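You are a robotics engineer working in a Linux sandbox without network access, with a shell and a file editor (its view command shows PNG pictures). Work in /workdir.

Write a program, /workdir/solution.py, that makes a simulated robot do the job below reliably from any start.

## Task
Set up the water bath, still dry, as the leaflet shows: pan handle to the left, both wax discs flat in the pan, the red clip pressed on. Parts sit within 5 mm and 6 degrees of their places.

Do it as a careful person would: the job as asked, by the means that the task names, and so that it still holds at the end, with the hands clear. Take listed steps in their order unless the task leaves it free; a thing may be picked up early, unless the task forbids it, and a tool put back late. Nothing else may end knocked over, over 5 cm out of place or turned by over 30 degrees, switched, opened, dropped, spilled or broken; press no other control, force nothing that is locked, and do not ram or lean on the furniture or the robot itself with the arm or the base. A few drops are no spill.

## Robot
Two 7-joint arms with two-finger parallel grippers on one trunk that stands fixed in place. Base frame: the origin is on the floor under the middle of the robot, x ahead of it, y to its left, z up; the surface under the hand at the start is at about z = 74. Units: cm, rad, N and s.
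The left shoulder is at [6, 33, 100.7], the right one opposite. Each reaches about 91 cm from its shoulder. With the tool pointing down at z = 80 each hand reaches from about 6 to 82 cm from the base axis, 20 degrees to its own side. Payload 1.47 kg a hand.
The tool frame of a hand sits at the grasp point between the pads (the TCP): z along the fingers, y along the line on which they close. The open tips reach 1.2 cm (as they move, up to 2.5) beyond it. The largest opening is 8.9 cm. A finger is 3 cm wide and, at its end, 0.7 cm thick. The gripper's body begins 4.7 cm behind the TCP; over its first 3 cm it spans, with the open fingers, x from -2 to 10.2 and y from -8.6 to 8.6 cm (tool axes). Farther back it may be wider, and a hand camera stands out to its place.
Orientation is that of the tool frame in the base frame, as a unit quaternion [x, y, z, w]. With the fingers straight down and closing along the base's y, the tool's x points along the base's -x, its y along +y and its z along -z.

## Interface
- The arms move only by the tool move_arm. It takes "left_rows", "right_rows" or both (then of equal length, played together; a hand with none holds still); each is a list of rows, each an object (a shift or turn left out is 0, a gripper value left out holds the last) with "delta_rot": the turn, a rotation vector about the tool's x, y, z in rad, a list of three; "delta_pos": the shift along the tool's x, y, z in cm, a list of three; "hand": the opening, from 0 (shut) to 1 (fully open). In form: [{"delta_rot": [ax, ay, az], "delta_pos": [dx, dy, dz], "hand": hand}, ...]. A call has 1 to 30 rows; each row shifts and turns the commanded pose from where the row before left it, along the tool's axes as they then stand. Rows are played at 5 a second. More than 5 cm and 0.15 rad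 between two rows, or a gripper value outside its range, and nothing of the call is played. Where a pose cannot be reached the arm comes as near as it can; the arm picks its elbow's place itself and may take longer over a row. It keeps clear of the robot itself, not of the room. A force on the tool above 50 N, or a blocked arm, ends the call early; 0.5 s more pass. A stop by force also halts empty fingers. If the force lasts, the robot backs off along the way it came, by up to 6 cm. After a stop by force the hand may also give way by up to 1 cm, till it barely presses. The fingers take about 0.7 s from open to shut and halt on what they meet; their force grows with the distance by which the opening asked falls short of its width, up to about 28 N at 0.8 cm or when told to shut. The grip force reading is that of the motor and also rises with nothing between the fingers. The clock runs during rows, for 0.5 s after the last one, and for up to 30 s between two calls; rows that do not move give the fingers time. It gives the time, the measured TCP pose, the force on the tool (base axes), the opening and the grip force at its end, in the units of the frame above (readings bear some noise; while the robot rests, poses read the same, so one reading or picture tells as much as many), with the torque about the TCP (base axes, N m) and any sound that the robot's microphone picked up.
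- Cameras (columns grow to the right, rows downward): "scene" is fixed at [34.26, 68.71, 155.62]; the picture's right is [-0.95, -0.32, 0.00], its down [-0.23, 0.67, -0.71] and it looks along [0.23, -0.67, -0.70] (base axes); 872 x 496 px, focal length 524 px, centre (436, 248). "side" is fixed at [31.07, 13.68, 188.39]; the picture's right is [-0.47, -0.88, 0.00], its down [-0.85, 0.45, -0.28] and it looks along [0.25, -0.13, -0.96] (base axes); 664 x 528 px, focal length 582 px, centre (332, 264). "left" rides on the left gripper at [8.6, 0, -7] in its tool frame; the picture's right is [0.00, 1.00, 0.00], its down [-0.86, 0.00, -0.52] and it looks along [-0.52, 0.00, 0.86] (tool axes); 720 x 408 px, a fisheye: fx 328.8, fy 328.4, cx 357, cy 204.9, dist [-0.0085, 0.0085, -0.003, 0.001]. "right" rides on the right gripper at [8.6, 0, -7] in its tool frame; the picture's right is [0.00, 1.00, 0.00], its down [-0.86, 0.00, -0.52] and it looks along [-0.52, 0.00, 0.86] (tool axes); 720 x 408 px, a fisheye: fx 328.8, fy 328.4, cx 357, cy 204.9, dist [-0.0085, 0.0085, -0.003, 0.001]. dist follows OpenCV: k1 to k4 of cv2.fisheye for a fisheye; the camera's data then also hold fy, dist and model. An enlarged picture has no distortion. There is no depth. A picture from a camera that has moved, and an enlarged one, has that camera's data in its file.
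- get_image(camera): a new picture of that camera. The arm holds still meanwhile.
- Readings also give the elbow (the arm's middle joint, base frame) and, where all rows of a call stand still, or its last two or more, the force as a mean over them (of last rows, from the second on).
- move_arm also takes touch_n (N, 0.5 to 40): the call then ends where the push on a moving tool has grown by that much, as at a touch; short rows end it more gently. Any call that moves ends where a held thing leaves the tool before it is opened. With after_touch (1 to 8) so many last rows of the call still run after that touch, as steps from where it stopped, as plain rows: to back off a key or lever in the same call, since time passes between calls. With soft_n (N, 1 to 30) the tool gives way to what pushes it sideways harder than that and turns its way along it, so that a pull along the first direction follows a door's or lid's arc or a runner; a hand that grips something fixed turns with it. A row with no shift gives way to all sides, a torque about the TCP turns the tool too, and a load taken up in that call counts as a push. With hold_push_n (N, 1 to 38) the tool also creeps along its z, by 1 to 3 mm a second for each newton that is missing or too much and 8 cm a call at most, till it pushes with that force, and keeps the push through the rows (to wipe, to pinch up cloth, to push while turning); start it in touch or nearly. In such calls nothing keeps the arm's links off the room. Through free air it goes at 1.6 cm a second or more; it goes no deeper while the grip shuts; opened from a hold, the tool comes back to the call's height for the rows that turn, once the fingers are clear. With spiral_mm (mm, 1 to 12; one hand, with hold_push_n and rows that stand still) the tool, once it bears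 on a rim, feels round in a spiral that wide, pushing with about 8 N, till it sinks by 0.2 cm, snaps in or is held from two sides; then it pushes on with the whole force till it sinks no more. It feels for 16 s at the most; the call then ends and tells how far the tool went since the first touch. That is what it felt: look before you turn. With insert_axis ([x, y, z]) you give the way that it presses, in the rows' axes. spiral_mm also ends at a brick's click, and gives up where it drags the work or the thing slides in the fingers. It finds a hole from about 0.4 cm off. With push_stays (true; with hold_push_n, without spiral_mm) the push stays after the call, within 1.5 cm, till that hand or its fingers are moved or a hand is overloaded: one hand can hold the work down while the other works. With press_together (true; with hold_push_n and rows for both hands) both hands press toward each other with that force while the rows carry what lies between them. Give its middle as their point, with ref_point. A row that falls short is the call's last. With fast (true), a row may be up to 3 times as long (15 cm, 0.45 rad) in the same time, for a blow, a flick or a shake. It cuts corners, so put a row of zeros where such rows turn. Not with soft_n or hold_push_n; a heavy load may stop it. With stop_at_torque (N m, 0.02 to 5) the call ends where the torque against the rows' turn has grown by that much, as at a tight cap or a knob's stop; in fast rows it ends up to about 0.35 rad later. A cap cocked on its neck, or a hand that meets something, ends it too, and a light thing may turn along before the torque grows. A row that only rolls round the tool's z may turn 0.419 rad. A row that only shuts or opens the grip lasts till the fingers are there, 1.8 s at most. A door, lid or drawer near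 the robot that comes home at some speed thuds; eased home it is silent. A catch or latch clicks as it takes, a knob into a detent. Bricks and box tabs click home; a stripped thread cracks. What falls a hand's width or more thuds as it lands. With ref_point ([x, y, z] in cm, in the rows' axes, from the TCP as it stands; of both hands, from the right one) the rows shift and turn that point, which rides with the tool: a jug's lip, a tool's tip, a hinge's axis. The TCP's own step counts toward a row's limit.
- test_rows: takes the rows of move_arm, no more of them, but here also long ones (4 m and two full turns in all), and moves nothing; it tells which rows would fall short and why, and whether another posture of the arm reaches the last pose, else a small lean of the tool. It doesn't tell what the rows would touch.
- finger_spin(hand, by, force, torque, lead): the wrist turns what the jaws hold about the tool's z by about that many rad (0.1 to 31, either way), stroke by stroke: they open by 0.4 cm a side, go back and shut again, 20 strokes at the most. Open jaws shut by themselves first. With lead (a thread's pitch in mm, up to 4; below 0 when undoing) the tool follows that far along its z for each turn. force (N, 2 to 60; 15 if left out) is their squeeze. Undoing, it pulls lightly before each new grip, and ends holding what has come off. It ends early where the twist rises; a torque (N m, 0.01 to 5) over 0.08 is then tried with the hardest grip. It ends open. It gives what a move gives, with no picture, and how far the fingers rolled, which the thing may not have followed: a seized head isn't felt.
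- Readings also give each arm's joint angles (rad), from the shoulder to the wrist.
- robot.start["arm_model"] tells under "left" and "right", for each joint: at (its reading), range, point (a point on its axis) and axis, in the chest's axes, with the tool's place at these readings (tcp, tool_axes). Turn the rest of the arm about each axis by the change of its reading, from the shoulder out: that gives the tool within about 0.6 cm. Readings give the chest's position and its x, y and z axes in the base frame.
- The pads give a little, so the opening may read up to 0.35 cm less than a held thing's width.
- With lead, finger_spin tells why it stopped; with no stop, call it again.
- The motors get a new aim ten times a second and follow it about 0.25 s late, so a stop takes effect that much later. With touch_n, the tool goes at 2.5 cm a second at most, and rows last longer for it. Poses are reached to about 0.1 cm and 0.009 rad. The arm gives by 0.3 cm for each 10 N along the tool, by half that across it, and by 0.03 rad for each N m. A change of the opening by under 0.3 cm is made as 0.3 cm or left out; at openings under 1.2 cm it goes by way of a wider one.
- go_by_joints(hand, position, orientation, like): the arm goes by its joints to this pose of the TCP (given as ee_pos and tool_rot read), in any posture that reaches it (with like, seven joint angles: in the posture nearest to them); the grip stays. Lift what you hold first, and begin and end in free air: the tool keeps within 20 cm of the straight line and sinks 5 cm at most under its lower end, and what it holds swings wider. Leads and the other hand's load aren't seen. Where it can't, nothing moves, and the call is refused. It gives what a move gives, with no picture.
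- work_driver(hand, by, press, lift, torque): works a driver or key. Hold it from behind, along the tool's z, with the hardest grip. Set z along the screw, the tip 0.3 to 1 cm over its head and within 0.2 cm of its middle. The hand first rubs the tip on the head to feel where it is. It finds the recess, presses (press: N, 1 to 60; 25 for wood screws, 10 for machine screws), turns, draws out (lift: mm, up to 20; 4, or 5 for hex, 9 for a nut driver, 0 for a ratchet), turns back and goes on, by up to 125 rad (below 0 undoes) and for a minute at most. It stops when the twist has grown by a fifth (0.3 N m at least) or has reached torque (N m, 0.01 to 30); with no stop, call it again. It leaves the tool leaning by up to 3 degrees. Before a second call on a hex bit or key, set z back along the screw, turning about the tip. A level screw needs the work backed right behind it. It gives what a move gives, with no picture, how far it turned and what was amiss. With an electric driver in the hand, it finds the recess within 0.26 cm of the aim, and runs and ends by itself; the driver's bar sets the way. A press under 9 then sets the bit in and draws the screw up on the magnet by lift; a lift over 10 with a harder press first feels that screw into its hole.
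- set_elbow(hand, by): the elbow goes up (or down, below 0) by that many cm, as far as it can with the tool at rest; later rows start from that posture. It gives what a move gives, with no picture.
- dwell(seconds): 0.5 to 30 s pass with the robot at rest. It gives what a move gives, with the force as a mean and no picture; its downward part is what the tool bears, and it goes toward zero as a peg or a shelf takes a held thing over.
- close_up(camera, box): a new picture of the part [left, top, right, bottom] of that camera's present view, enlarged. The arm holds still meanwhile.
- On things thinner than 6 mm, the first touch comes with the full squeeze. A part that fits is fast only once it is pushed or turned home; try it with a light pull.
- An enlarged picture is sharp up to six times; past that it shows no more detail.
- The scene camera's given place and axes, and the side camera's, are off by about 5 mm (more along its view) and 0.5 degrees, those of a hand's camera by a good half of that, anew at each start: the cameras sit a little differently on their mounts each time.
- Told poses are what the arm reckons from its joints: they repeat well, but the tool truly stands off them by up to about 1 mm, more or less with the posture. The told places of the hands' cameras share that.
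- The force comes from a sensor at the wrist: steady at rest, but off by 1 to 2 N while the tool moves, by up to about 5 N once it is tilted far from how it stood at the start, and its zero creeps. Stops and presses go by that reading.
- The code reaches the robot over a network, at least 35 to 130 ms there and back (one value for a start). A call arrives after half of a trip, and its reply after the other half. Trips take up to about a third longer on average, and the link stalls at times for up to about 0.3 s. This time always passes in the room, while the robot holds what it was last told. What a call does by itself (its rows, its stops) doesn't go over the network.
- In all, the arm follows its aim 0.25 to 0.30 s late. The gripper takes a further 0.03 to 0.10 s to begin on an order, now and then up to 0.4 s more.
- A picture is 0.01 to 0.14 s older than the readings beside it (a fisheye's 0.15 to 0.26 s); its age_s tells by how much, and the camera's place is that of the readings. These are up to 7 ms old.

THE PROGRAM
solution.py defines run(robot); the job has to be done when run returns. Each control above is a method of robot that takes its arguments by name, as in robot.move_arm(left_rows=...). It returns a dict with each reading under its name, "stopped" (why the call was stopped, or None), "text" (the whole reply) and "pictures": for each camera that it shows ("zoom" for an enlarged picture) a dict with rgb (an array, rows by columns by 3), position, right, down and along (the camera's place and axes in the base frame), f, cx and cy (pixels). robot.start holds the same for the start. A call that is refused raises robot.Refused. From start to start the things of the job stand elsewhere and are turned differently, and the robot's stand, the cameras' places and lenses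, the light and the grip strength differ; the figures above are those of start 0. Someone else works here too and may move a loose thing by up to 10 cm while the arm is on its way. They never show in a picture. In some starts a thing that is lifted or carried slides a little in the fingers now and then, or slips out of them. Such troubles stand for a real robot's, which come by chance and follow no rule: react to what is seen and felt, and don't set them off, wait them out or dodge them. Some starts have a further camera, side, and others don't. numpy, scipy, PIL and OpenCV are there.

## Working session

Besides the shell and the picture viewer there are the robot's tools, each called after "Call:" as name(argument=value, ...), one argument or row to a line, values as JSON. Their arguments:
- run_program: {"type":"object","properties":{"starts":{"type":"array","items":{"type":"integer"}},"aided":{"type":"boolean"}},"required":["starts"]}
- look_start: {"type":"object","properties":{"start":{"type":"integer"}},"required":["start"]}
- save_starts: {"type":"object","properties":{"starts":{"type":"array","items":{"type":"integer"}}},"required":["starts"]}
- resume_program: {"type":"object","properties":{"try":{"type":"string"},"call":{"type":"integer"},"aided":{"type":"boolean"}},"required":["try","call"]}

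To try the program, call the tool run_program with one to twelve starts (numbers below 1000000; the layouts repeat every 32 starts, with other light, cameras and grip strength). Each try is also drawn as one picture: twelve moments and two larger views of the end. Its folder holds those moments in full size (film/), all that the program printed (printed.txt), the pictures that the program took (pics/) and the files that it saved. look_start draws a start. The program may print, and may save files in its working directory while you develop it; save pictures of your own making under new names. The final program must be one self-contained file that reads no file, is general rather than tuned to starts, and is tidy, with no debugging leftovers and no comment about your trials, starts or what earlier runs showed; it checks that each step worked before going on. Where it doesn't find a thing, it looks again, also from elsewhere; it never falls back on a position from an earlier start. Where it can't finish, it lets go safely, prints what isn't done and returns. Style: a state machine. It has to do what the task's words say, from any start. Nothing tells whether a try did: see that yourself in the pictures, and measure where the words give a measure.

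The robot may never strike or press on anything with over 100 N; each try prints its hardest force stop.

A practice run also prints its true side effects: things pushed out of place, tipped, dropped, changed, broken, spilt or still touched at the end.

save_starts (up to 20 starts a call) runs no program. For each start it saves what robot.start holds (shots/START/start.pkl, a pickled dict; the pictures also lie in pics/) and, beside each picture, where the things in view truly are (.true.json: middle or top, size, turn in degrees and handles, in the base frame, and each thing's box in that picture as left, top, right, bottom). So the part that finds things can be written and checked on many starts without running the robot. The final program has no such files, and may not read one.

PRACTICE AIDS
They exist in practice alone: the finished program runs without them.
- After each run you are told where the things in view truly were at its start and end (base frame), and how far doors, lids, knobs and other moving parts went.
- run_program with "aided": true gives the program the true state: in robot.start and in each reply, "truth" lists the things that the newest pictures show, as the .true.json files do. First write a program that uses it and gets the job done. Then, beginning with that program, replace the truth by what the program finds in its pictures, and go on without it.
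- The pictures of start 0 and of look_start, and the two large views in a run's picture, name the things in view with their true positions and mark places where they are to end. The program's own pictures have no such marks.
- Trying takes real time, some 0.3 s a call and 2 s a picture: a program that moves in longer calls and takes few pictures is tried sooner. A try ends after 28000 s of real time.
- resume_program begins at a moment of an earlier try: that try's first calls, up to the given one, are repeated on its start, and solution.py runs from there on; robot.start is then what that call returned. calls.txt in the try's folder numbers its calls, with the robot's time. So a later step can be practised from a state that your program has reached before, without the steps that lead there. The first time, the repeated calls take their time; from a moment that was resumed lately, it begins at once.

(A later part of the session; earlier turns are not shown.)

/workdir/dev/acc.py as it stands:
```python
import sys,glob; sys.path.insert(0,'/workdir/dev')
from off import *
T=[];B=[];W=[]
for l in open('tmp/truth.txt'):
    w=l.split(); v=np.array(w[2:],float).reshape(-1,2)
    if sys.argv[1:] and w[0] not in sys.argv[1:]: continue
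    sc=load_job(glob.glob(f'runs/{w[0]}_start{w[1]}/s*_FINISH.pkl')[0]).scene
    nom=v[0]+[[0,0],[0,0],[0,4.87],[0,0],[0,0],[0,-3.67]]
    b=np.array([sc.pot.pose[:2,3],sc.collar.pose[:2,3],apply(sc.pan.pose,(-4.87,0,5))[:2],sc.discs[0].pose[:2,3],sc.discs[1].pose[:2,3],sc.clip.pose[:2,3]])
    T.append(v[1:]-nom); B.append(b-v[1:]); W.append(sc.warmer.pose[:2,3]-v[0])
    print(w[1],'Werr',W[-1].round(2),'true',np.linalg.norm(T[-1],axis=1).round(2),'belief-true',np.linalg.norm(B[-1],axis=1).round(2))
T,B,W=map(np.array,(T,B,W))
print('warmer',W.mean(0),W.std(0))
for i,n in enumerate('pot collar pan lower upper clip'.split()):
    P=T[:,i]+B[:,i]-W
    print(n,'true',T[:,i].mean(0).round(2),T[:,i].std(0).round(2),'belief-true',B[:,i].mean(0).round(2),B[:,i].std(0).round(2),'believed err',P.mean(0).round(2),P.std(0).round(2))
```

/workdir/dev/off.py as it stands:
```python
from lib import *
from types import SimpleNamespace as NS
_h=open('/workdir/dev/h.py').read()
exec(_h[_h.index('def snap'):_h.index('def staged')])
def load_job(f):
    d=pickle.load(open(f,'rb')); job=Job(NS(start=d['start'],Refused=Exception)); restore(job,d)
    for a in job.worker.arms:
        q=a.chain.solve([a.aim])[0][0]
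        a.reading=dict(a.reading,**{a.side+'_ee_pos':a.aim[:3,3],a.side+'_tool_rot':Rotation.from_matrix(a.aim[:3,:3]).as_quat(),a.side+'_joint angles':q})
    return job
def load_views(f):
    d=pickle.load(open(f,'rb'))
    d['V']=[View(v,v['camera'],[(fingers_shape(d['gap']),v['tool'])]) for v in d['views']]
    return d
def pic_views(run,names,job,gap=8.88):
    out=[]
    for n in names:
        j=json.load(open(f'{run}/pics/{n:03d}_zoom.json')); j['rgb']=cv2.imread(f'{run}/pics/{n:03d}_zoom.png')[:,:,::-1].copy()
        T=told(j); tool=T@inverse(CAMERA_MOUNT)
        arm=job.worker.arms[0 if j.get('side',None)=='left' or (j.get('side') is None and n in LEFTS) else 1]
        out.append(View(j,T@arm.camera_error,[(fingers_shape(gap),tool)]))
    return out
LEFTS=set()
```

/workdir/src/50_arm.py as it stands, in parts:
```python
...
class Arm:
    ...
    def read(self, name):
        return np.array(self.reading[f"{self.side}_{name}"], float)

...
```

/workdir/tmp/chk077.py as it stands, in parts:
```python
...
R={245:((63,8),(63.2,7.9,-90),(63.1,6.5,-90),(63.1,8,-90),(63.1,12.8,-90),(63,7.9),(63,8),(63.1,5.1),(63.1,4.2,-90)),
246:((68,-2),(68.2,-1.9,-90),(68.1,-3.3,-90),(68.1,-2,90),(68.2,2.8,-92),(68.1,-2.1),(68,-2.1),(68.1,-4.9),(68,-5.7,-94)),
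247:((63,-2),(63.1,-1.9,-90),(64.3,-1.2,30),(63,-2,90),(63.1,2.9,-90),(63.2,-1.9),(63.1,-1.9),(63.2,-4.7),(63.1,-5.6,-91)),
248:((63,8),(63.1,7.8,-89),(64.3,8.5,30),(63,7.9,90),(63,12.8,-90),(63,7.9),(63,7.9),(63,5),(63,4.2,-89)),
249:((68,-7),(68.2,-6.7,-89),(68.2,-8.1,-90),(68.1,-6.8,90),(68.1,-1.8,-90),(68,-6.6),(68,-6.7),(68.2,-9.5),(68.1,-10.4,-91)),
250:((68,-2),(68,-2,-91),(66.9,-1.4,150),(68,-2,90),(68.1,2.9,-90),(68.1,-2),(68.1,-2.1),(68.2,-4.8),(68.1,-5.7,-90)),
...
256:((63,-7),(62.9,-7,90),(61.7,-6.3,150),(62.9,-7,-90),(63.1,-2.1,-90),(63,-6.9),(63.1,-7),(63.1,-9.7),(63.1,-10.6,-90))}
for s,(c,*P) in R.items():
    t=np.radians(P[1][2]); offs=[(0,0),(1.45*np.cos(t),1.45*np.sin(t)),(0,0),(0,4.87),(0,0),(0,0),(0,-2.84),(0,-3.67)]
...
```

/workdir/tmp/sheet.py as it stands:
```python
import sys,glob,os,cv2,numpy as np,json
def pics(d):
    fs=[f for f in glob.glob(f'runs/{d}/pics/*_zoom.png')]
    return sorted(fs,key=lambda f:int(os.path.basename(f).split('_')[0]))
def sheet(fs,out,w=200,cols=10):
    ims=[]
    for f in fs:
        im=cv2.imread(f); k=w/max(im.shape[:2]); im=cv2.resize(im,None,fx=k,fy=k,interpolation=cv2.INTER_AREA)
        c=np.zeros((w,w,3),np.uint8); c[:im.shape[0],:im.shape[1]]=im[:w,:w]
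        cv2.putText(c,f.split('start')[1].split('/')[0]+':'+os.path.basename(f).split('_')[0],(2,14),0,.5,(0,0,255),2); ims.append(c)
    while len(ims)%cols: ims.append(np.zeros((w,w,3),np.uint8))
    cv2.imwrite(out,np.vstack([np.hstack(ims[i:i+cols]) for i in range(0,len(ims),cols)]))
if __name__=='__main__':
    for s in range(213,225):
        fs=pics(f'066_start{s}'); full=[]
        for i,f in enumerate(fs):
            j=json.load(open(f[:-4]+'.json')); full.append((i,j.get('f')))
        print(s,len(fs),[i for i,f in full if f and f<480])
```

View /workdir/tmp/a.png

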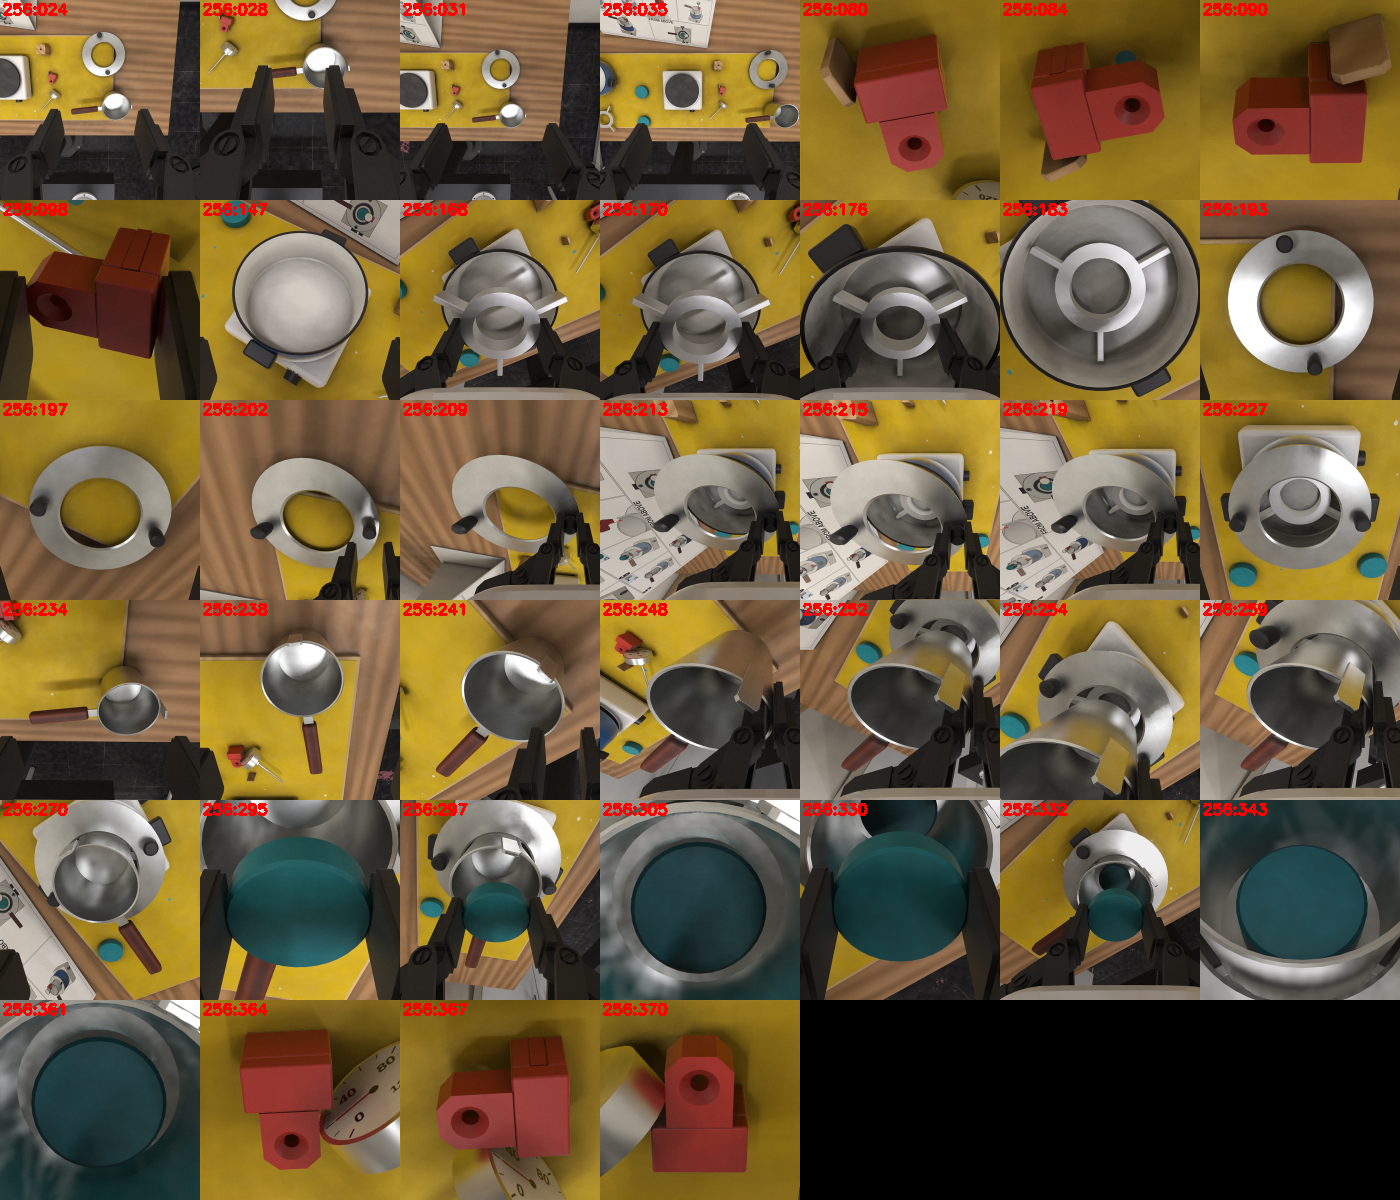

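Call:
run_program(
  starts=[257,258,259,260,261,262,263,264,265,266],
)

```text
start 257: the program ran to its end; ended at 968 s after 501 calls; force stops 0; side effects: none; picture: runs/078_start257/film.png
truly, at the start (base frame, cm): enamel pot middle [73.2, 42.2, 78.3], turned 148.0 degrees; trivet middle [51.7, 42.1, 76.1], turned 29.0 degrees; steam collar middle [73.2, -27.1, 76.7], turned -65.0 degrees; melting pan middle [52.5, -17.2, 80.4], turned -90.0 degrees; wax disc middle [55.7, 24.9, 76.1], turned -4.0 degrees; wax disc middle [63.0, 22.5, 76.1], turned -90.0 degrees; dial thermometer middle [74.0, 17.9, 77.2], turned -12.0 degrees; thermometer clip middle [74.7, -9.8, 76.4], turned 177.0 degrees; wax warmer middle [62.4, 8.0, 78.2], turned -90.0 degrees; yellow work board middle [62.0, 8.0, 76.9], turned -90.0 degrees
truly, at the end (base frame, cm): enamel pot middle [63.0, 8.0, 84.1], turned 90.0 degrees; trivet middle [64.2, 8.7, 82.3], turned 30.0 degrees; steam collar middle [63.0, 7.9, 87.8], turned -90.0 degrees; melting pan middle [62.9, 12.8, 88.2], turned -90.0 degrees; wax disc middle [62.9, 8.0, 84.3], turned 144.0 degrees; wax disc middle [62.9, 8.0, 85.9], turned -166.0 degrees; dial thermometer middle [63.0, 5.1, 91.7], turned -11.0 degrees; thermometer clip middle [63.0, 4.3, 92.8], turned -90.0 degrees
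The water bath is set up.

start 258: the program ran to its end; ended at 1117 s after 604 calls; force stops 0; side effects: none; picture: runs/078_start258/film.png
truly, at the start (base frame, cm): enamel pot middle [73.2, 41.7, 78.3], turned 170.0 degrees; trivet middle [54.0, 41.3, 76.1], turned -140.0 degrees; steam collar middle [77.2, -25.5, 76.7], turned -151.0 degrees; melting pan middle [55.0, -22.5, 80.4], turned 7.0 degrees; wax disc middle [51.3, 9.8, 76.1], turned -71.0 degrees; wax disc middle [59.9, 22.9, 76.1], turned 3.0 degrees; dial thermometer middle [74.5, 27.0, 77.2], turned 53.0 degrees; thermometer clip middle [65.2, -5.2, 76.4], turned 17.0 degrees; wax warmer middle [67.4, 8.0, 78.2], turned -90.0 degrees; yellow work board middle [67.0, 8.0, 76.9], turned -90.0 degrees
truly, at the end (base frame, cm): enamel pot middle [68.0, 8.1, 84.1], turned 90.0 degrees; trivet middle [68.0, 6.8, 82.3], turned -89.0 degrees; steam collar middle [68.0, 8.0, 87.8], turned 90.0 degrees; melting pan middle [68.0, 13.0, 88.2], turned -90.0 degrees; wax disc middle [68.1, 8.2, 84.3], turned -165.0 degrees; wax disc middle [68.1, 8.2, 85.9], turned 5.0 degrees; dial thermometer middle [68.1, 5.3, 91.7], turned 6.0 degrees; thermometer clip middle [68.1, 4.4, 92.8], turned -90.0 degrees
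carry: the right arm stopped in row 9 (right hand): the held thing left the tool; the commanded pose is now the measured one
carry: the left arm stopped in row 10 (left hand): the held thing left the tool; the commanded pose is now the measured one
The water bath is set up.

start 259: the program ran to its end; ended at 923 s after 505 calls; force stops 0; side effects: none; picture: runs/078_start259/film.png
truly, at the start (base frame, cm): enamel pot middle [75.9, 37.0, 78.3], turned -147.0 degrees; trivet middle [50.0, 41.1, 76.1], turned 138.0 degrees; steam collar middle [69.2, -33.6, 76.7], turned -180.0 degrees; melting pan middle [49.4, -25.5, 80.4], turned 17.0 degrees; wax disc middle [52.3, 16.8, 76.1], turned -63.0 degrees; wax disc middle [72.1, 16.9, 76.1], turned -61.0 degrees; dial thermometer middle [48.8, 0.2, 77.2], turned 91.0 degrees; thermometer clip middle [54.8, -7.9, 76.4], turned 7.0 degrees; wax warmer middle [62.4, 3.0, 78.2], turned -90.0 degrees; yellow work board middle [62.0, 3.0, 76.9], turned -90.0 degrees
truly, at the end (base frame, cm): enamel pot middle [63.1, 3.1, 84.1], turned -89.0 degrees; trivet middle [61.9, 3.8, 82.3], turned 150.0 degrees; steam collar middle [63.1, 3.2, 87.8], turned -90.0 degrees; melting pan middle [63.2, 8.0, 88.2], turned -90.0 degrees; wax disc middle [63.2, 3.2, 84.3], turned 140.0 degrees; wax disc middle [62.9, 3.2, 85.9], turned -117.0 degrees; dial thermometer middle [63.2, 0.3, 91.7], turned -6.0 degrees; thermometer clip middle [63.2, -0.5, 92.8], turned -91.0 degrees
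The water bath is set up.

start 260: the program ran to its end; ended at 902 s after 491 calls; force stops 0; side effects: none; picture: runs/078_start260/film.png
truly, at the start (base frame, cm): enamel pot middle [69.5, 31.5, 78.3], turned 0.0 degrees; trivet middle [53.1, 41.1, 76.1], turned -146.0 degrees; steam collar middle [70.8, -30.4, 76.7], turned -38.0 degrees; melting pan middle [52.5, -22.1, 80.4], turned -90.0 degrees; wax disc middle [45.6, 20.1, 76.0], turned -88.0 degrees; wax disc middle [65.5, 16.7, 76.1], turned 35.0 degrees; dial thermometer middle [76.9, -1.3, 77.2], turned 168.0 degrees; thermometer clip middle [60.4, -11.2, 76.4], turned -66.0 degrees; wax warmer middle [62.4, 3.0, 78.2], turned -90.0 degrees; yellow work board middle [62.0, 3.0, 76.9], turned -90.0 degrees
truly, at the end (base frame, cm): enamel pot middle [63.2, 3.2, 84.1], turned -91.0 degrees; trivet middle [62.0, 3.9, 82.3], turned 150.0 degrees; steam collar middle [63.2, 3.0, 87.8], turned -90.0 degrees; melting pan middle [63.3, 7.9, 88.2], turned -90.0 degrees; wax disc middle [63.3, 3.0, 85.9], turned 147.0 degrees; wax disc middle [63.0, 3.1, 84.3], turned 77.0 degrees; dial thermometer middle [63.3, 0.2, 91.7], turned -29.0 degrees; thermometer clip middle [63.3, -0.7, 92.8], turned -93.0 degrees
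The water bath is set up.

start 261: the program ran to its end; ended at 874 s after 482 calls; force stops 0; side effects: none; picture: runs/078_start261/film.png
truly, at the start (base frame, cm): enamel pot middle [74.2, 39.9, 78.3], turned 16.0 degrees; trivet middle [46.6, 29.1, 76.1], turned -133.0 degrees; steam collar middle [69.0, -30.9, 76.7], turned -111.0 degrees; melting pan middle [52.5, -22.2, 80.4], turned -90.0 degrees; wax disc middle [51.3, 15.3, 76.1], turned -179.0 degrees; wax disc middle [72.2, 16.8, 76.1], turned -158.0 degrees; dial thermometer middle [63.5, 16.6, 77.2], turned 155.0 degrees; thermometer clip middle [54.8, -9.2, 76.4], turned -159.0 degrees; wax warmer middle [62.4, 3.0, 78.2], turned -90.0 degrees; yellow work board middle [62.0, 3.0, 76.9], turned -90.0 degrees
truly, at the end (base frame, cm): enamel pot middle [63.2, 3.0, 84.1], turned 91.0 degrees; trivet middle [64.4, 3.8, 82.3], turned 31.0 degrees; steam collar middle [63.1, 3.0, 87.8], turned -90.0 degrees; melting pan middle [63.1, 7.9, 88.2], turned -91.0 degrees; wax disc middle [63.2, 2.9, 84.3], turned 49.0 degrees; wax disc middle [63.1, 3.0, 85.9], turned 108.0 degrees; dial thermometer middle [63.1, 0.3, 91.7], turned -23.0 degrees; thermometer clip middle [63.0, -0.6, 92.8], turned -91.0 degrees
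The water bath is set up.

start 262: the program ran to its end; ended at 874 s after 471 calls; force stops 0; side effects: none; picture: runs/078_start262/film.png
truly, at the start (base frame, cm): enamel pot middle [79.1, 47.3, 78.3], turned 92.0 degrees; trivet middle [58.0, 51.2, 76.1], turned 125.0 degrees; steam collar middle [73.3, -19.9, 76.7], turned 69.0 degrees; melting pan middle [55.4, -20.7, 80.4], turned 77.0 degrees; wax disc middle [54.0, 19.2, 76.1], turned 93.0 degrees; wax disc middle [74.5, 25.4, 76.1], turned -129.0 degrees; dial thermometer middle [70.6, 1.0, 77.2], turned -117.0 degrees; thermometer clip middle [62.8, 0.1, 76.4], turned 152.0 degrees
truly, at the end (base frame, cm): enamel pot middle [68.1, 12.9, 84.1], turned 90.0 degrees; trivet middle [66.9, 13.7, 82.3], turned 150.0 degrees; steam collar middle [68.0, 13.1, 87.8], turned 90.0 degrees; melting pan middle [68.1, 18.0, 88.2], turned -91.0 degrees; wax disc middle [68.1, 13.0, 84.3], turned -130.0 degrees; wax disc middle [68.0, 13.0, 85.9], turned -128.0 degrees; dial thermometer middle [68.0, 10.2, 91.7], turned 0.0 degrees; thermometer clip middle [67.9, 9.4, 92.8], turned -92.0 degrees
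The water bath is set up.

start 263: the program ran to its end; ended at 1057 s after 575 calls; force stops 0; side effects: none; picture: runs/078_start263/film.png
truly, at the start (base frame, cm): enamel pot middle [72.2, 32.0, 78.3], turned -43.0 degrees; trivet middle [48.2, 29.5, 76.1], turned -40.0 degrees; steam collar middle [68.4, -35.4, 76.7], turned -10.0 degrees; melting pan middle [50.4, -32.2, 80.4], turned -92.0 degrees; wax disc middle [45.1, 6.5, 75.8], turned 38.0 degrees; wax disc middle [63.0, 12.5, 76.1], turned -90.0 degrees; dial thermometer middle [54.5, 13.3, 77.2], turned -84.0 degrees; thermometer clip middle [62.0, -14.5, 76.4], turned 88.0 degrees; wax warmer middle [62.4, -2.0, 78.2], turned -90.0 degrees; yellow work board middle [62.0, -2.0, 76.9], turned -90.0 degrees
truly, at the end (base frame, cm): enamel pot middle [63.3, -1.8, 84.1], turned -90.0 degrees; trivet middle [62.0, -1.2, 82.3], turned 150.0 degrees; steam collar middle [63.3, -1.8, 87.8], turned 90.0 degrees; melting pan middle [63.1, 3.0, 88.2], turned -90.0 degrees; wax disc middle [63.0, -1.8, 85.9], turned 105.0 degrees; wax disc middle [63.3, -1.8, 84.3], turned -76.0 degrees; dial thermometer middle [63.1, -4.7, 91.7], turned -179.0 degrees; thermometer clip middle [63.1, -5.6, 92.8], turned -91.0 degrees
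pick: the collar is not where it was
The water bath is set up.

start 264: the program ran to its end; ended at 1116 s after 620 calls; force stops 0; side effects: none; picture: runs/078_start264/film.png
truly, at the start (base frame, cm): enamel pot middle [71.5, 37.6, 78.3], turned 65.0 degrees; trivet middle [49.2, 40.6, 76.1], turned 27.0 degrees; steam collar middle [69.0, -25.5, 76.7], turned -90.0 degrees; melting pan middle [52.5, -22.1, 80.4], turned -90.0 degrees; wax disc middle [56.4, 18.1, 76.1], turned -5.0 degrees; wax disc middle [68.9, 15.9, 76.1], turned -173.0 degrees; dial thermometer middle [49.6, -7.7, 77.2], turned 105.0 degrees; thermometer clip middle [77.4, -9.0, 76.4], turned 92.0 degrees; wax warmer middle [62.4, 3.0, 78.2], turned -90.0 degrees; yellow work board middle [62.0, 3.0, 76.9], turned -90.0 degrees
truly, at the end (base frame, cm): enamel pot middle [62.9, 3.3, 84.1], turned -89.0 degrees; trivet middle [62.9, 1.9, 82.3], turned -90.0 degrees; steam collar middle [63.0, 3.3, 87.8], turned 91.0 degrees; melting pan middle [63.1, 8.0, 88.2], turned -91.0 degrees; wax disc middle [63.1, 3.4, 85.9], turned 127.0 degrees; wax disc middle [63.0, 3.3, 84.3], turned 72.0 degrees; dial thermometer middle [63.0, 0.2, 91.7], turned -163.0 degrees; thermometer clip middle [63.0, -0.6, 92.8], turned -91.0 degrees
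pick: the left arm stopped in row 6 (left hand): the held thing left the tool; the commanded pose is now the measured one
pick: the trivet is not where it was
The water bath is set up.

start 265: the program ran to its end; ended at 930 s after 511 calls; force stops 0; side effects: none; picture: runs/078_start265/film.png
truly, at the start (base frame, cm): enamel pot middle [71.9, 36.7, 78.3], turned 48.0 degrees; trivet middle [49.2, 20.9, 76.1], turned 119.0 degrees; steam collar middle [72.0, -30.2, 76.7], turned -179.0 degrees; melting pan middle [52.3, -18.1, 80.4], turned 114.0 degrees; wax disc middle [62.3, 18.0, 76.1], turned -110.0 degrees; wax disc middle [72.5, 19.6, 76.1], turned -72.0 degrees; dial thermometer middle [48.7, -2.5, 77.2], turned 123.0 degrees; thermometer clip middle [64.5, -10.6, 76.9], turned -90.0 degrees; wax warmer middle [62.4, 3.0, 78.2], turned -90.0 degrees; yellow work board middle [62.0, 3.0, 76.9], turned -90.0 degrees
truly, at the end (base frame, cm): enamel pot middle [63.0, 3.1, 84.1], turned 90.0 degrees; trivet middle [61.8, 3.8, 82.3], turned 150.0 degrees; steam collar middle [63.0, 3.1, 87.8], turned -90.0 degrees; melting pan middle [63.0, 8.0, 88.2], turned -90.0 degrees; wax disc middle [62.9, 3.0, 85.9], turned -62.0 degrees; wax disc middle [63.0, 3.1, 84.3], turned -119.0 degrees; dial thermometer middle [63.0, 0.3, 91.7], turned -5.0 degrees; thermometer clip middle [63.0, -0.6, 92.8], turned -91.0 degrees
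pick: the lower wax disc is not where it was
The water bath is set up.

start 266: the program ran to its end; ended at 985 s after 509 calls; force stops 0; side effects: none; picture: runs/078_start266/film.png
truly, at the start (base frame, cm): enamel pot middle [67.5, 37.5, 78.3], turned -14.0 degrees; trivet middle [49.3, 37.4, 76.1], turned 42.0 degrees; steam collar middle [72.1, -32.7, 76.7], turned 131.0 degrees; melting pan middle [54.6, -41.6, 77.6], turned 94.0 degrees; wax disc middle [51.6, 18.2, 76.1], turned 100.0 degrees; wax disc middle [67.2, 18.2, 76.1], turned 160.0 degrees; dial thermometer middle [51.4, -9.7, 77.2], turned 23.0 degrees; thermometer clip middle [61.3, -8.9, 76.4], turned -88.0 degrees; wax warmer middle [62.4, 3.0, 78.2], turned -90.0 degrees
truly, at the end (base frame, cm): enamel pot middle [63.0, 3.0, 84.1], turned 91.0 degrees; trivet middle [61.8, 3.7, 82.3], turned 150.0 degrees; steam collar middle [63.0, 3.0, 87.8], turned 90.0 degrees; melting pan middle [63.0, 7.9, 88.2], turned -90.0 degrees; wax disc middle [63.0, 2.8, 84.3], turned -17.0 degrees; wax disc middle [63.0, 2.8, 85.9], turned -124.0 degrees; dial thermometer middle [63.1, 0.1, 91.7], turned 39.0 degrees; thermometer clip middle [63.0, -0.7, 92.8], turned -91.0 degrees
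pick: the clip is not where it was
The water bath is set up.
```

Call:
run_program(
  starts=[267,268,269,270,271,272,273,274,275,276],
)

```text
start 267: the program ran to its end; ended at 901 s after 494 calls; force stops 0; side effects: none; picture: runs/079_start267/film.png
truly, at the start (base frame, cm): enamel pot middle [71.1, 35.4, 78.3], turned -90.0 degrees; trivet middle [49.2, 24.1, 76.1], turned -84.0 degrees; steam collar middle [72.3, -28.4, 76.7], turned -176.0 degrees; melting pan middle [51.3, -32.7, 80.4], turned -49.0 degrees; wax disc middle [48.8, 8.3, 76.1], turned 102.0 degrees; wax disc middle [63.0, 17.5, 76.1], turned -90.0 degrees; dial thermometer middle [74.8, -2.0, 77.2], turned -142.0 degrees; thermometer clip middle [64.6, -9.1, 76.4], turned 179.0 degrees; wax warmer middle [62.4, 3.0, 78.2], turned -90.0 degrees; yellow work board middle [62.0, 3.0, 76.9], turned -90.0 degrees
truly, at the end (base frame, cm): enamel pot middle [63.1, 3.0, 84.1], turned -90.0 degrees; trivet middle [63.1, 1.7, 82.3], turned -90.0 degrees; steam collar middle [63.0, 3.1, 87.8], turned -90.0 degrees; melting pan middle [63.1, 8.0, 88.2], turned -91.0 degrees; wax disc middle [63.1, 3.0, 85.9], turned -171.0 degrees; wax disc middle [63.0, 3.1, 84.3], turned -151.0 degrees; dial thermometer middle [63.0, 0.3, 91.7], turned -25.0 degrees; thermometer clip middle [62.9, -0.6, 92.8], turned -91.0 degrees
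The water bath is set up.

start 268: the program ran to its end; ended at 968 s after 514 calls; force stops 0; side effects: none; picture: runs/079_start268/film.png
truly, at the start (base frame, cm): enamel pot middle [65.3, 34.9, 78.3], turned -151.0 degrees; trivet middle [44.1, 30.1, 75.7], turned 139.0 degrees; steam collar middle [71.5, -37.5, 76.7], turned 7.0 degrees; melting pan middle [51.6, -30.8, 80.4], turned -58.0 degrees; wax disc middle [51.5, 9.5, 76.1], turned 92.0 degrees; wax disc middle [63.0, 12.5, 76.1], turned -90.0 degrees; dial thermometer middle [73.1, -17.4, 77.2], turned 102.0 degrees; thermometer clip middle [60.9, -16.1, 76.4], turned -127.0 degrees; wax warmer middle [62.4, -2.0, 78.2], turned -90.0 degrees; yellow work board middle [62.0, -2.0, 76.9], turned -90.0 degrees
truly, at the end (base frame, cm): enamel pot middle [63.2, -1.9, 84.1], turned -90.0 degrees; trivet middle [61.9, -1.2, 82.3], turned 150.0 degrees; steam collar middle [63.1, -1.9, 87.8], turned 90.0 degrees; melting pan middle [63.1, 2.9, 88.2], turned -89.0 degrees; wax disc middle [63.0, -2.0, 85.9], turned -84.0 degrees; wax disc middle [63.2, -2.0, 84.3], turned -16.0 degrees; dial thermometer middle [63.3, -4.8, 91.7], turned 116.0 degrees; thermometer clip middle [63.2, -5.7, 92.8], turned -90.0 degrees
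The water bath is set up.

start 269: the program ran to its end; ended at 1100 s after 580 calls; force stops 0; side effects: none; picture: runs/079_start269/film.png
truly, at the start (base frame, cm): enamel pot middle [74.7, 33.2, 78.3], turned -158.0 degrees; trivet middle [54.5, 25.5, 76.1], turned -94.0 degrees; steam collar middle [73.5, -33.6, 76.7], turned 77.0 degrees; melting pan middle [56.3, -37.9, 80.4], turned 97.0 degrees; wax disc middle [58.5, 12.5, 76.1], turned -90.0 degrees; wax disc middle [78.8, 12.7, 76.1], turned 86.0 degrees; dial thermometer middle [70.5, -19.0, 77.2], turned 143.0 degrees; thermometer clip middle [64.2, -13.1, 76.4], turned -6.0 degrees; wax warmer middle [67.4, -2.0, 78.2], turned -90.0 degrees; yellow work board middle [67.0, -2.0, 76.9], turned -90.0 degrees
truly, at the end (base frame, cm): enamel pot middle [68.2, -2.0, 84.1], turned 90.0 degrees; trivet middle [67.1, -1.2, 82.3], turned 150.0 degrees; steam collar middle [68.2, -2.1, 87.8], turned 90.0 degrees; melting pan middle [68.2, 3.0, 88.2], turned -90.0 degrees; wax disc middle [68.2, -1.8, 84.3], turned -105.0 degrees; wax disc middle [68.2, -1.7, 85.9], turned -110.0 degrees; dial thermometer middle [68.3, -4.8, 91.7], turned 10.0 degrees; thermometer clip middle [68.2, -5.6, 92.8], turned -91.0 degrees
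pick: the trivet is not where it was
The water bath is set up.

start 270: the program ran to its end; ended at 977 s after 493 calls; force stops 0; side effects: none; picture: runs/079_start270/film.png
truly, at the start (base frame, cm): enamel pot middle [69.5, 31.5, 78.3], turned 0.0 degrees; trivet middle [45.9, 29.6, 76.1], turned 106.0 degrees; steam collar middle [69.3, -33.9, 76.7], turned -155.0 degrees; melting pan middle [52.5, -22.2, 80.4], turned -90.0 degrees; wax disc middle [45.2, 18.3, 75.8], turned 159.0 degrees; wax disc middle [63.0, 17.5, 76.1], turned -90.0 degrees; dial thermometer middle [53.1, -8.5, 77.2], turned 12.0 degrees; thermometer clip middle [61.4, -9.9, 76.4], turned -110.0 degrees; wax warmer middle [62.4, 3.0, 78.2], turned -90.0 degrees; yellow work board middle [62.0, 3.0, 76.9], turned -90.0 degrees
truly, at the end (base frame, cm): enamel pot middle [63.0, 3.0, 84.1], turned 90.0 degrees; trivet middle [63.0, 1.7, 82.3], turned -90.0 degrees; steam collar middle [63.0, 3.0, 87.8], turned -90.0 degrees; melting pan middle [63.1, 7.8, 88.2], turned -90.0 degrees; wax disc middle [62.9, 3.1, 85.9], turned 13.0 degrees; wax disc middle [62.9, 2.9, 84.3], turned -134.0 degrees; dial thermometer middle [63.0, 0.2, 91.7], turned -147.0 degrees; thermometer clip middle [63.0, -0.7, 92.8], turned -90.0 degrees
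The water bath is set up.

start 271: the program ran to its end; ended at 1413 s after 790 calls; force stops 0; side effects: none; picture: runs/079_start271/film.png
truly, at the start (base frame, cm): enamel pot middle [72.2, 26.6, 78.3], turned 162.0 degrees; trivet middle [52.4, 21.0, 76.1], turned -156.0 degrees; steam collar middle [69.0, -40.3, 76.7], turned -93.0 degrees; melting pan middle [53.5, -36.6, 80.4], turned 83.0 degrees; wax disc middle [61.7, 7.0, 76.1], turned 122.0 degrees; wax disc middle [70.6, 7.6, 76.1], turned -96.0 degrees; dial thermometer middle [49.4, -13.7, 77.2], turned 129.0 degrees; thermometer clip middle [75.9, -17.3, 76.4], turned 134.0 degrees; wax warmer middle [62.4, -7.0, 78.2], turned -90.0 degrees; yellow work board middle [62.0, -7.0, 76.9], turned -90.0 degrees
truly, at the end (base frame, cm): enamel pot middle [63.1, -7.2, 84.1], turned 90.0 degrees; trivet middle [63.1, -8.6, 82.3], turned -89.0 degrees; steam collar middle [63.1, -7.2, 87.8], turned -89.0 degrees; melting pan middle [63.1, -2.5, 88.2], turned -90.0 degrees; wax disc middle [63.3, -7.4, 84.3], turned 81.0 degrees; wax disc middle [63.2, -7.3, 85.9], turned -130.0 degrees; dial thermometer middle [63.2, -10.2, 91.7], turned 139.0 degrees; thermometer clip middle [63.1, -11.0, 92.8], turned -90.0 degrees
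pick: the pan is not where it was
carry: the pan sits badly in the fingers
place: the clip catches on its way down
The water bath is set up.

start 272: the program ran to its end; ended at 905 s after 493 calls; force stops 0; side effects: none; picture: runs/079_start272/film.png
truly, at the start (base frame, cm): enamel pot middle [76.4, 36.0, 78.3], turned 77.0 degrees; trivet middle [50.4, 33.1, 76.1], turned 28.0 degrees; steam collar middle [69.0, -25.5, 76.7], turned -90.0 degrees; melting pan middle [48.8, -28.0, 80.4], turned 35.0 degrees; wax disc middle [53.6, 19.8, 76.1], turned -179.0 degrees; wax disc middle [67.3, 19.0, 76.1], turned 176.0 degrees; dial thermometer middle [75.0, -9.0, 77.2], turned -162.0 degrees; thermometer clip middle [60.4, -9.6, 76.4], turned -74.0 degrees; wax warmer middle [62.4, 3.0, 78.2], turned -90.0 degrees; yellow work board middle [62.0, 3.0, 76.9], turned -90.0 degrees
truly, at the end (base frame, cm): enamel pot middle [63.3, 3.1, 84.1], turned 90.0 degrees; trivet middle [64.4, 3.8, 82.3], turned 31.0 degrees; steam collar middle [63.1, 3.0, 87.8], turned 90.0 degrees; melting pan middle [63.2, 7.8, 88.2], turned -91.0 degrees; wax disc middle [63.2, 3.1, 84.3], turned -99.0 degrees; wax disc middle [63.1, 3.1, 85.9], turned -60.0 degrees; dial thermometer middle [63.1, 0.1, 91.7], turned -27.0 degrees; thermometer clip middle [63.1, -0.8, 92.8], turned -91.0 degrees
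The water bath is set up.

start 273: the program ran to its end; ended at 896 s after 487 calls; force stops 0; side effects: none; picture: runs/079_start273/film.png
truly, at the start (base frame, cm): enamel pot middle [70.6, 41.9, 78.3], turned 176.0 degrees; trivet middle [52.3, 42.4, 76.1], turned -69.0 degrees; steam collar middle [71.7, -23.1, 76.7], turned -178.0 degrees; melting pan middle [51.4, -36.3, 77.7], turned 55.0 degrees; wax disc middle [47.7, 19.7, 76.1], turned 22.0 degrees; wax disc middle [65.8, 23.0, 76.1], turned 172.0 degrees; dial thermometer middle [54.2, -6.8, 77.2], turned 123.0 degrees; thermometer clip middle [67.3, -3.6, 76.4], turned -93.0 degrees; wax warmer middle [62.4, 8.0, 78.2], turned -90.0 degrees; yellow work board middle [62.0, 8.0, 76.9], turned -90.0 degrees
truly, at the end (base frame, cm): enamel pot middle [63.0, 8.1, 84.1], turned -90.0 degrees; trivet middle [63.0, 6.6, 82.3], turned -90.0 degrees; steam collar middle [62.9, 8.1, 87.8], turned -90.0 degrees; melting pan middle [63.0, 12.8, 88.2], turned -90.0 degrees; wax disc middle [63.0, 8.0, 84.3], turned 23.0 degrees; wax disc middle [63.0, 7.8, 85.9], turned 170.0 degrees; dial thermometer middle [63.0, 5.2, 91.7], turned -156.0 degrees; thermometer clip middle [63.0, 4.3, 92.8], turned -91.0 degrees
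The water bath is set up.

start 274: the program ran to its end; ended at 873 s after 476 calls; force stops 0; side effects: none; picture: runs/079_start274/film.png
truly, at the start (base frame, cm): enamel pot middle [74.8, 29.1, 78.3], turned -157.0 degrees; trivet middle [47.2, 31.6, 76.0], turned -171.0 degrees; steam collar middle [69.0, -37.4, 76.7], turned 108.0 degrees; melting pan middle [52.5, -32.2, 80.4], turned -90.0 degrees; wax disc middle [53.2, 11.1, 76.1], turned -45.0 degrees; wax disc middle [72.9, 7.6, 76.1], turned 57.0 degrees; dial thermometer middle [74.6, -2.2, 77.2], turned 27.0 degrees; thermometer clip middle [54.6, -18.5, 76.4], turned 68.0 degrees; wax warmer middle [62.4, -7.0, 78.2], turned -90.0 degrees; yellow work board middle [62.0, -7.0, 76.9], turned -90.0 degrees
truly, at the end (base frame, cm): enamel pot middle [63.1, -6.9, 84.1], turned 90.0 degrees; trivet middle [64.2, -6.4, 82.3], turned 31.0 degrees; steam collar middle [63.0, -7.0, 87.8], turned 90.0 degrees; melting pan middle [63.0, -2.2, 88.2], turned -91.0 degrees; wax disc middle [63.0, -7.2, 84.3], turned -89.0 degrees; wax disc middle [63.0, -7.1, 85.9], turned 35.0 degrees; dial thermometer middle [63.0, -9.8, 91.7], turned -12.0 degrees; thermometer clip middle [63.0, -10.7, 92.8], turned -91.0 degrees
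The water bath is set up.

start 275: the program ran to its end; ended at 961 s after 526 calls; force stops 0; side effects: none; picture: runs/079_start275/film.png
truly, at the start (base frame, cm): enamel pot middle [72.1, 27.2, 78.3], turned 176.0 degrees; trivet middle [55.9, 34.1, 76.1], turned -174.0 degrees; steam collar middle [75.0, -27.2, 76.7], turned 85.0 degrees; melting pan middle [59.0, -23.3, 80.4], turned -83.0 degrees; wax disc middle [54.3, 10.7, 76.1], turned -157.0 degrees; wax disc middle [68.0, 12.5, 76.1], turned -90.0 degrees; dial thermometer middle [75.4, 10.8, 77.2], turned 71.0 degrees; thermometer clip middle [74.4, -13.7, 76.4], turned 156.0 degrees; wax warmer middle [67.4, -2.0, 78.2], turned -90.0 degrees
truly, at the end (base frame, cm): enamel pot middle [68.2, -1.9, 84.1], turned 90.0 degrees; trivet middle [68.1, -3.3, 82.3], turned -90.0 degrees; steam collar middle [68.2, -1.9, 87.8], turned 89.0 degrees; melting pan middle [68.1, 2.9, 88.2], turned -89.0 degrees; wax disc middle [68.3, -1.7, 84.3], turned 98.0 degrees; wax disc middle [68.2, -1.8, 85.9], turned -118.0 degrees; dial thermometer middle [68.2, -4.8, 91.7], turned 28.0 degrees; thermometer clip middle [68.3, -5.6, 92.8], turned -89.0 degrees
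The water bath is set up.

start 276: the program ran to its end; ended at 821 s after 455 calls; force stops 0; side effects: none; picture: runs/079_start276/film.png
truly, at the start (base frame, cm): enamel pot middle [69.4, 48.3, 78.3], turned -139.0 degrees; trivet middle [48.6, 41.6, 76.1], turned -29.0 degrees; steam collar middle [69.0, -15.5, 76.7], turned -90.0 degrees; melting pan middle [49.5, -15.6, 80.4], turned 52.0 degrees; wax disc middle [53.5, 27.5, 76.1], turned -90.0 degrees; wax disc middle [72.9, 25.6, 76.1], turned 1.0 degrees; dial thermometer middle [74.5, 8.7, 77.2], turned 52.0 degrees; thermometer clip middle [61.3, -1.0, 76.4], turned 100.0 degrees; wax warmer middle [62.4, 13.0, 78.2], turned -90.0 degrees; yellow work board middle [62.0, 13.0, 76.9], turned -90.0 degrees
truly, at the end (base frame, cm): enamel pot middle [63.1, 13.0, 84.1], turned -90.0 degrees; trivet middle [61.9, 13.7, 82.3], turned 150.0 degrees; steam collar middle [63.0, 12.9, 87.8], turned -90.0 degrees; melting pan middle [63.1, 17.8, 88.2], turned -91.0 degrees; wax disc middle [63.1, 13.1, 84.3], turned -136.0 degrees; wax disc middle [63.0, 12.8, 85.9], turned -45.0 degrees; dial thermometer middle [62.9, 10.1, 91.7], turned -20.0 degrees; thermometer clip middle [63.0, 9.3, 92.8], turned -91.0 degrees
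The water bath is set up.
```

```bash
cd /workdir && cat > tmp/chk079.py <<'E'
import numpy as np
src=open('tmp/chk077.py').read(); exec(src[:src.index('for s,(c')])
R.update({
257:((63,8),(63,8,90),(64.2,8.7,30),(63,7.9,-90),(62.9,12.8,-90),(62.9,8),(62.9,8),(63,5.1),(63,4.3,-90)),
258:((68,8),(68,8.1,90),(68,6.8,-89),(68,8,90),(68,13,-90),(68.1,8.2),(68.1,8.2),(68.1,5.3),(68.1,4.4,-90)),
259:((63,3),(63.1,3.1,-89),(61.9,3.8,150),(63.1,3.2,-90),(63.2,8,-90),(63.2,3.2),(62.9,3.2),(63.2,.3),(63.2,-.5,-91)),
260:((63,3),(63.2,3.2,-91),(62,3.9,150),(63.2,3,-90),(63.3,7.9,-90),(63,3.1),(63.3,3),(63.3,.2),(63.3,-.7,-93)),
261:((63,3),(63.2,3,91),(64.4,3.8,31),(63.1,3,-90),(63.1,7.9,-91),(63.2,2.9),(63.1,3),(63.1,.3),(63,-.6,-91)),
262:((68,13),(68.1,12.9,90),(66.9,13.7,150),(68,13.1,90),(68.1,18,-91),(68.1,13),(68,13),(68,10.2),(67.9,9.4,-92)),
263:((63,-2),(63.3,-1.8,-90),(62,-1.2,150),(63.3,-1.8,90),(63.1,3,-90),(63.3,-1.8),(63,-1.8),(63.1,-4.7),(63.1,-5.6,-91)),
264:((63,3),(62.9,3.3,-89),(62.9,1.9,-90),(63,3.3,91),(63.1,8,-91),(63,3.3),(63.1,3.4),(63,.2),(63,-.6,-91)),
265:((63,3),(63,3.1,90),(61.8,3.8,150),(63,3.1,-90),(63,8,-90),(63,3.1),(62.9,3),(63,.3),(63,-.6,-91)),
266:((63,3),(63,3,91),(61.8,3.7,150),(63,3,90),(63,7.9,-90),(63,2.8),(63,2.8),(63.1,.1),(63,-.7,-91)),
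267:((63,3),(63.1,3,-90),(63.1,1.7,-90),(63,3.1,-90),(63.1,8,-91),(63,3.1),(63.1,3),(63,.3),(62.9,-.6,-91)),
268:((63,-2),(63.2,-1.9,-90),(61.9,-1.2,150),(63.1,-1.9,90),(63.1,2.9,-89),(63.2,-2),(63,-2),(63.3,-4.8),(63.2,-5.7,-90)),
269:((68,-2),(68.2,-2,90),(67.1,-1.2,150),(68.2,-2.1,90),(68.2,3,-90),(68.2,-1.8),(68.2,-1.7),(68.3,-4.8),(68.2,-5.6,-91)),
270:((63,3),(63,3,90),(63,1.7,-90),(63,3,-90),(63.1,7.8,-90),(62.9,2.9),(62.9,3.1),(63,.2),(63,-.7,-90)),
271:((63,-7),(63.1,-7.2,90),(63.1,-8.6,-89),(63.1,-7.2,-89),(63.1,-2.5,-90),(63.3,-7.4),(63.2,-7.3),(63.2,-10.2),(63.1,-11,-90)),
272:((63,3),(63.3,3.1,90),(64.4,3.8,31),(63.1,3,90),(63.2,7.8,-91),(63.2,3.1),(63.1,3.1),(63.1,.1),(63.1,-.8,-91)),
273:((63,8),(63,8.1,-90),(63,6.6,-90),(62.9,8.1,-90),(63,12.8,-90),(63,8),(63,7.8),(63,5.2),(63,4.3,-91)),
274:((63,-7),(63.1,-6.9,90),(64.2,-6.4,31),(63,-7,90),(63,-2.2,-91),(63,-7.2),(63,-7.1),(63,-9.8),(63,-10.7,-91)),
275:((68,-2),(68.2,-1.9,90),(68.1,-3.3,-90),(68.2,-1.9,89),(68.1,2.9,-89),(68.3,-1.7),(68.2,-1.8),(68.2,-4.8),(68.3,-5.6,-89)),
276:((63,13),(63.1,13,-90),(61.9,13.7,150),(63,12.9,-90),(63.1,17.8,-91),(63.1,13.1),(63,12.8),(62.9,10.1),(63,9.3,-91))})
E=[]
for s,(c,*P) in R.items():
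    t=np.radians(P[1][2]); offs=[(0,0),(1.45*np.cos(t),1.45*np.sin(t)),(0,0),(0,4.87),(0,0),(0,0),(0,-2.84),(0,-3.67)]
    e=np.array([np.subtract(p[:2],c)-o for p,o in zip(P,offs)]); E.append(e); d=np.linalg.norm(e,axis=1)
    a=[abs((p[2]+90+per/2)%per-per/2) for p,per in zip(P,(180,120,180,360,0,0,0,360)) if per]
    if s>256: print(s,'worst %.2f (%s) %d deg'%(max(d),'pot triv col pan low up therm clip'.split()[d.argmax()],max(a)),end='; ')
E=np.array(E); print('\nmean',E.mean(0).round(2).T,'\nsd',E.std(0).round(2).T,sep='\n')
for b in ((0,0),(.08,.04)): print(b,np.sort(np.linalg.norm(E-b,axis=2).max(1))[::-1][:10].round(2))
E
python3 tmp/chk079.py; python3 dev/acc.py 2>&1 | tail -7; wc -l tmp/truth.txt
```

```text
257 worst 0.12 (pan) 0 deg; 258 worst 0.25 (triv) 1 deg; 259 worst 0.28 (low) 1 deg; 260 worst 0.31 (triv) 3 deg; 261 worst 0.22 (low) 1 deg; 262 worst 0.16 (pan) 2 deg; 263 worst 0.36 (pot) 1 deg; 264 worst 0.41 (up) 1 deg; 265 worst 0.14 (therm) 1 deg; 266 worst 0.20 (low) 1 deg; 267 worst 0.18 (triv) 1 deg; 268 worst 0.30 (therm) 1 deg; 269 worst 0.36 (triv) 1 deg; 270 worst 0.15 (triv) 0 deg; 271 worst 0.50 (low) 1 deg; 272 worst 0.32 (pot) 1 deg; 273 worst 0.20 (up) 1 deg; 274 worst 0.20 (low) 1 deg; 275 worst 0.42 (low) 1 deg; 276 worst 0.20 (up) 1 deg; 
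mean
[[0.1  0.1  0.06 0.09 0.09 0.05 0.11 0.08]
 [0.05 0.06 0.03 0.02 0.05 0.03 0.03 0.  ]]

sd
[[0.11 0.1  0.1  0.08 0.12 0.1  0.1  0.1 ]
 [0.11 0.14 0.1  0.13 0.17 0.17 0.13 0.11]]
(0, 0) [0.5  0.42 0.41 0.41 0.4  0.36 0.36 0.32 0.31 0.3 ]
(0.08, 0.04) [0.49 0.4  0.37 0.36 0.34 0.3  0.29 0.27 0.27 0.25]
warmer [0.006 0.031] [0.064 0.074]
pot true [0.04 0.03] [0.1  0.08] belief-true [-0.02 -0.01] [0.06 0.07] believed err [ 0.01 -0.01] [0.07 0.09]
collar true [0.08 0.05] [0.08 0.11] belief-true [0.01 0.02] [0.06 0.08] believed err [0.08 0.04] [0.06 0.09]
pan true [ 0.12 -0.  ] [0.1  0.14] belief-true [0.   0.05] [0.07 0.08] believed err [0.11 0.01] [0.09 0.13]
lower true [ 0.09 -0.02] [0.12 0.14] belief-true [0.03 0.03] [0.07 0.08] believed err [ 0.11 -0.02] [0.11 0.12]
upper true [0.08 0.02] [0.14 0.14] belief-true [0.02 0.03] [0.06 0.07] believed err [0.09 0.03] [0.12 0.11]
clip true [ 0.09 -0.01] [0.14 0.15] belief-true [-0.01  0.05] [0.06 0.07] believed err [0.08 0.01] [0.11 0.13]
24 tmp/truth.txt
```

```bash
cd /workdir && python3 - <<'E'
import sys,json; sys.path.insert(0,'tmp')
from sheet import *
fs=pics('079_start271'); print(len(fs)); sheet(fs[48:],'tmp/a.png',w=115,cols=14)
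E
```

```text
163
```

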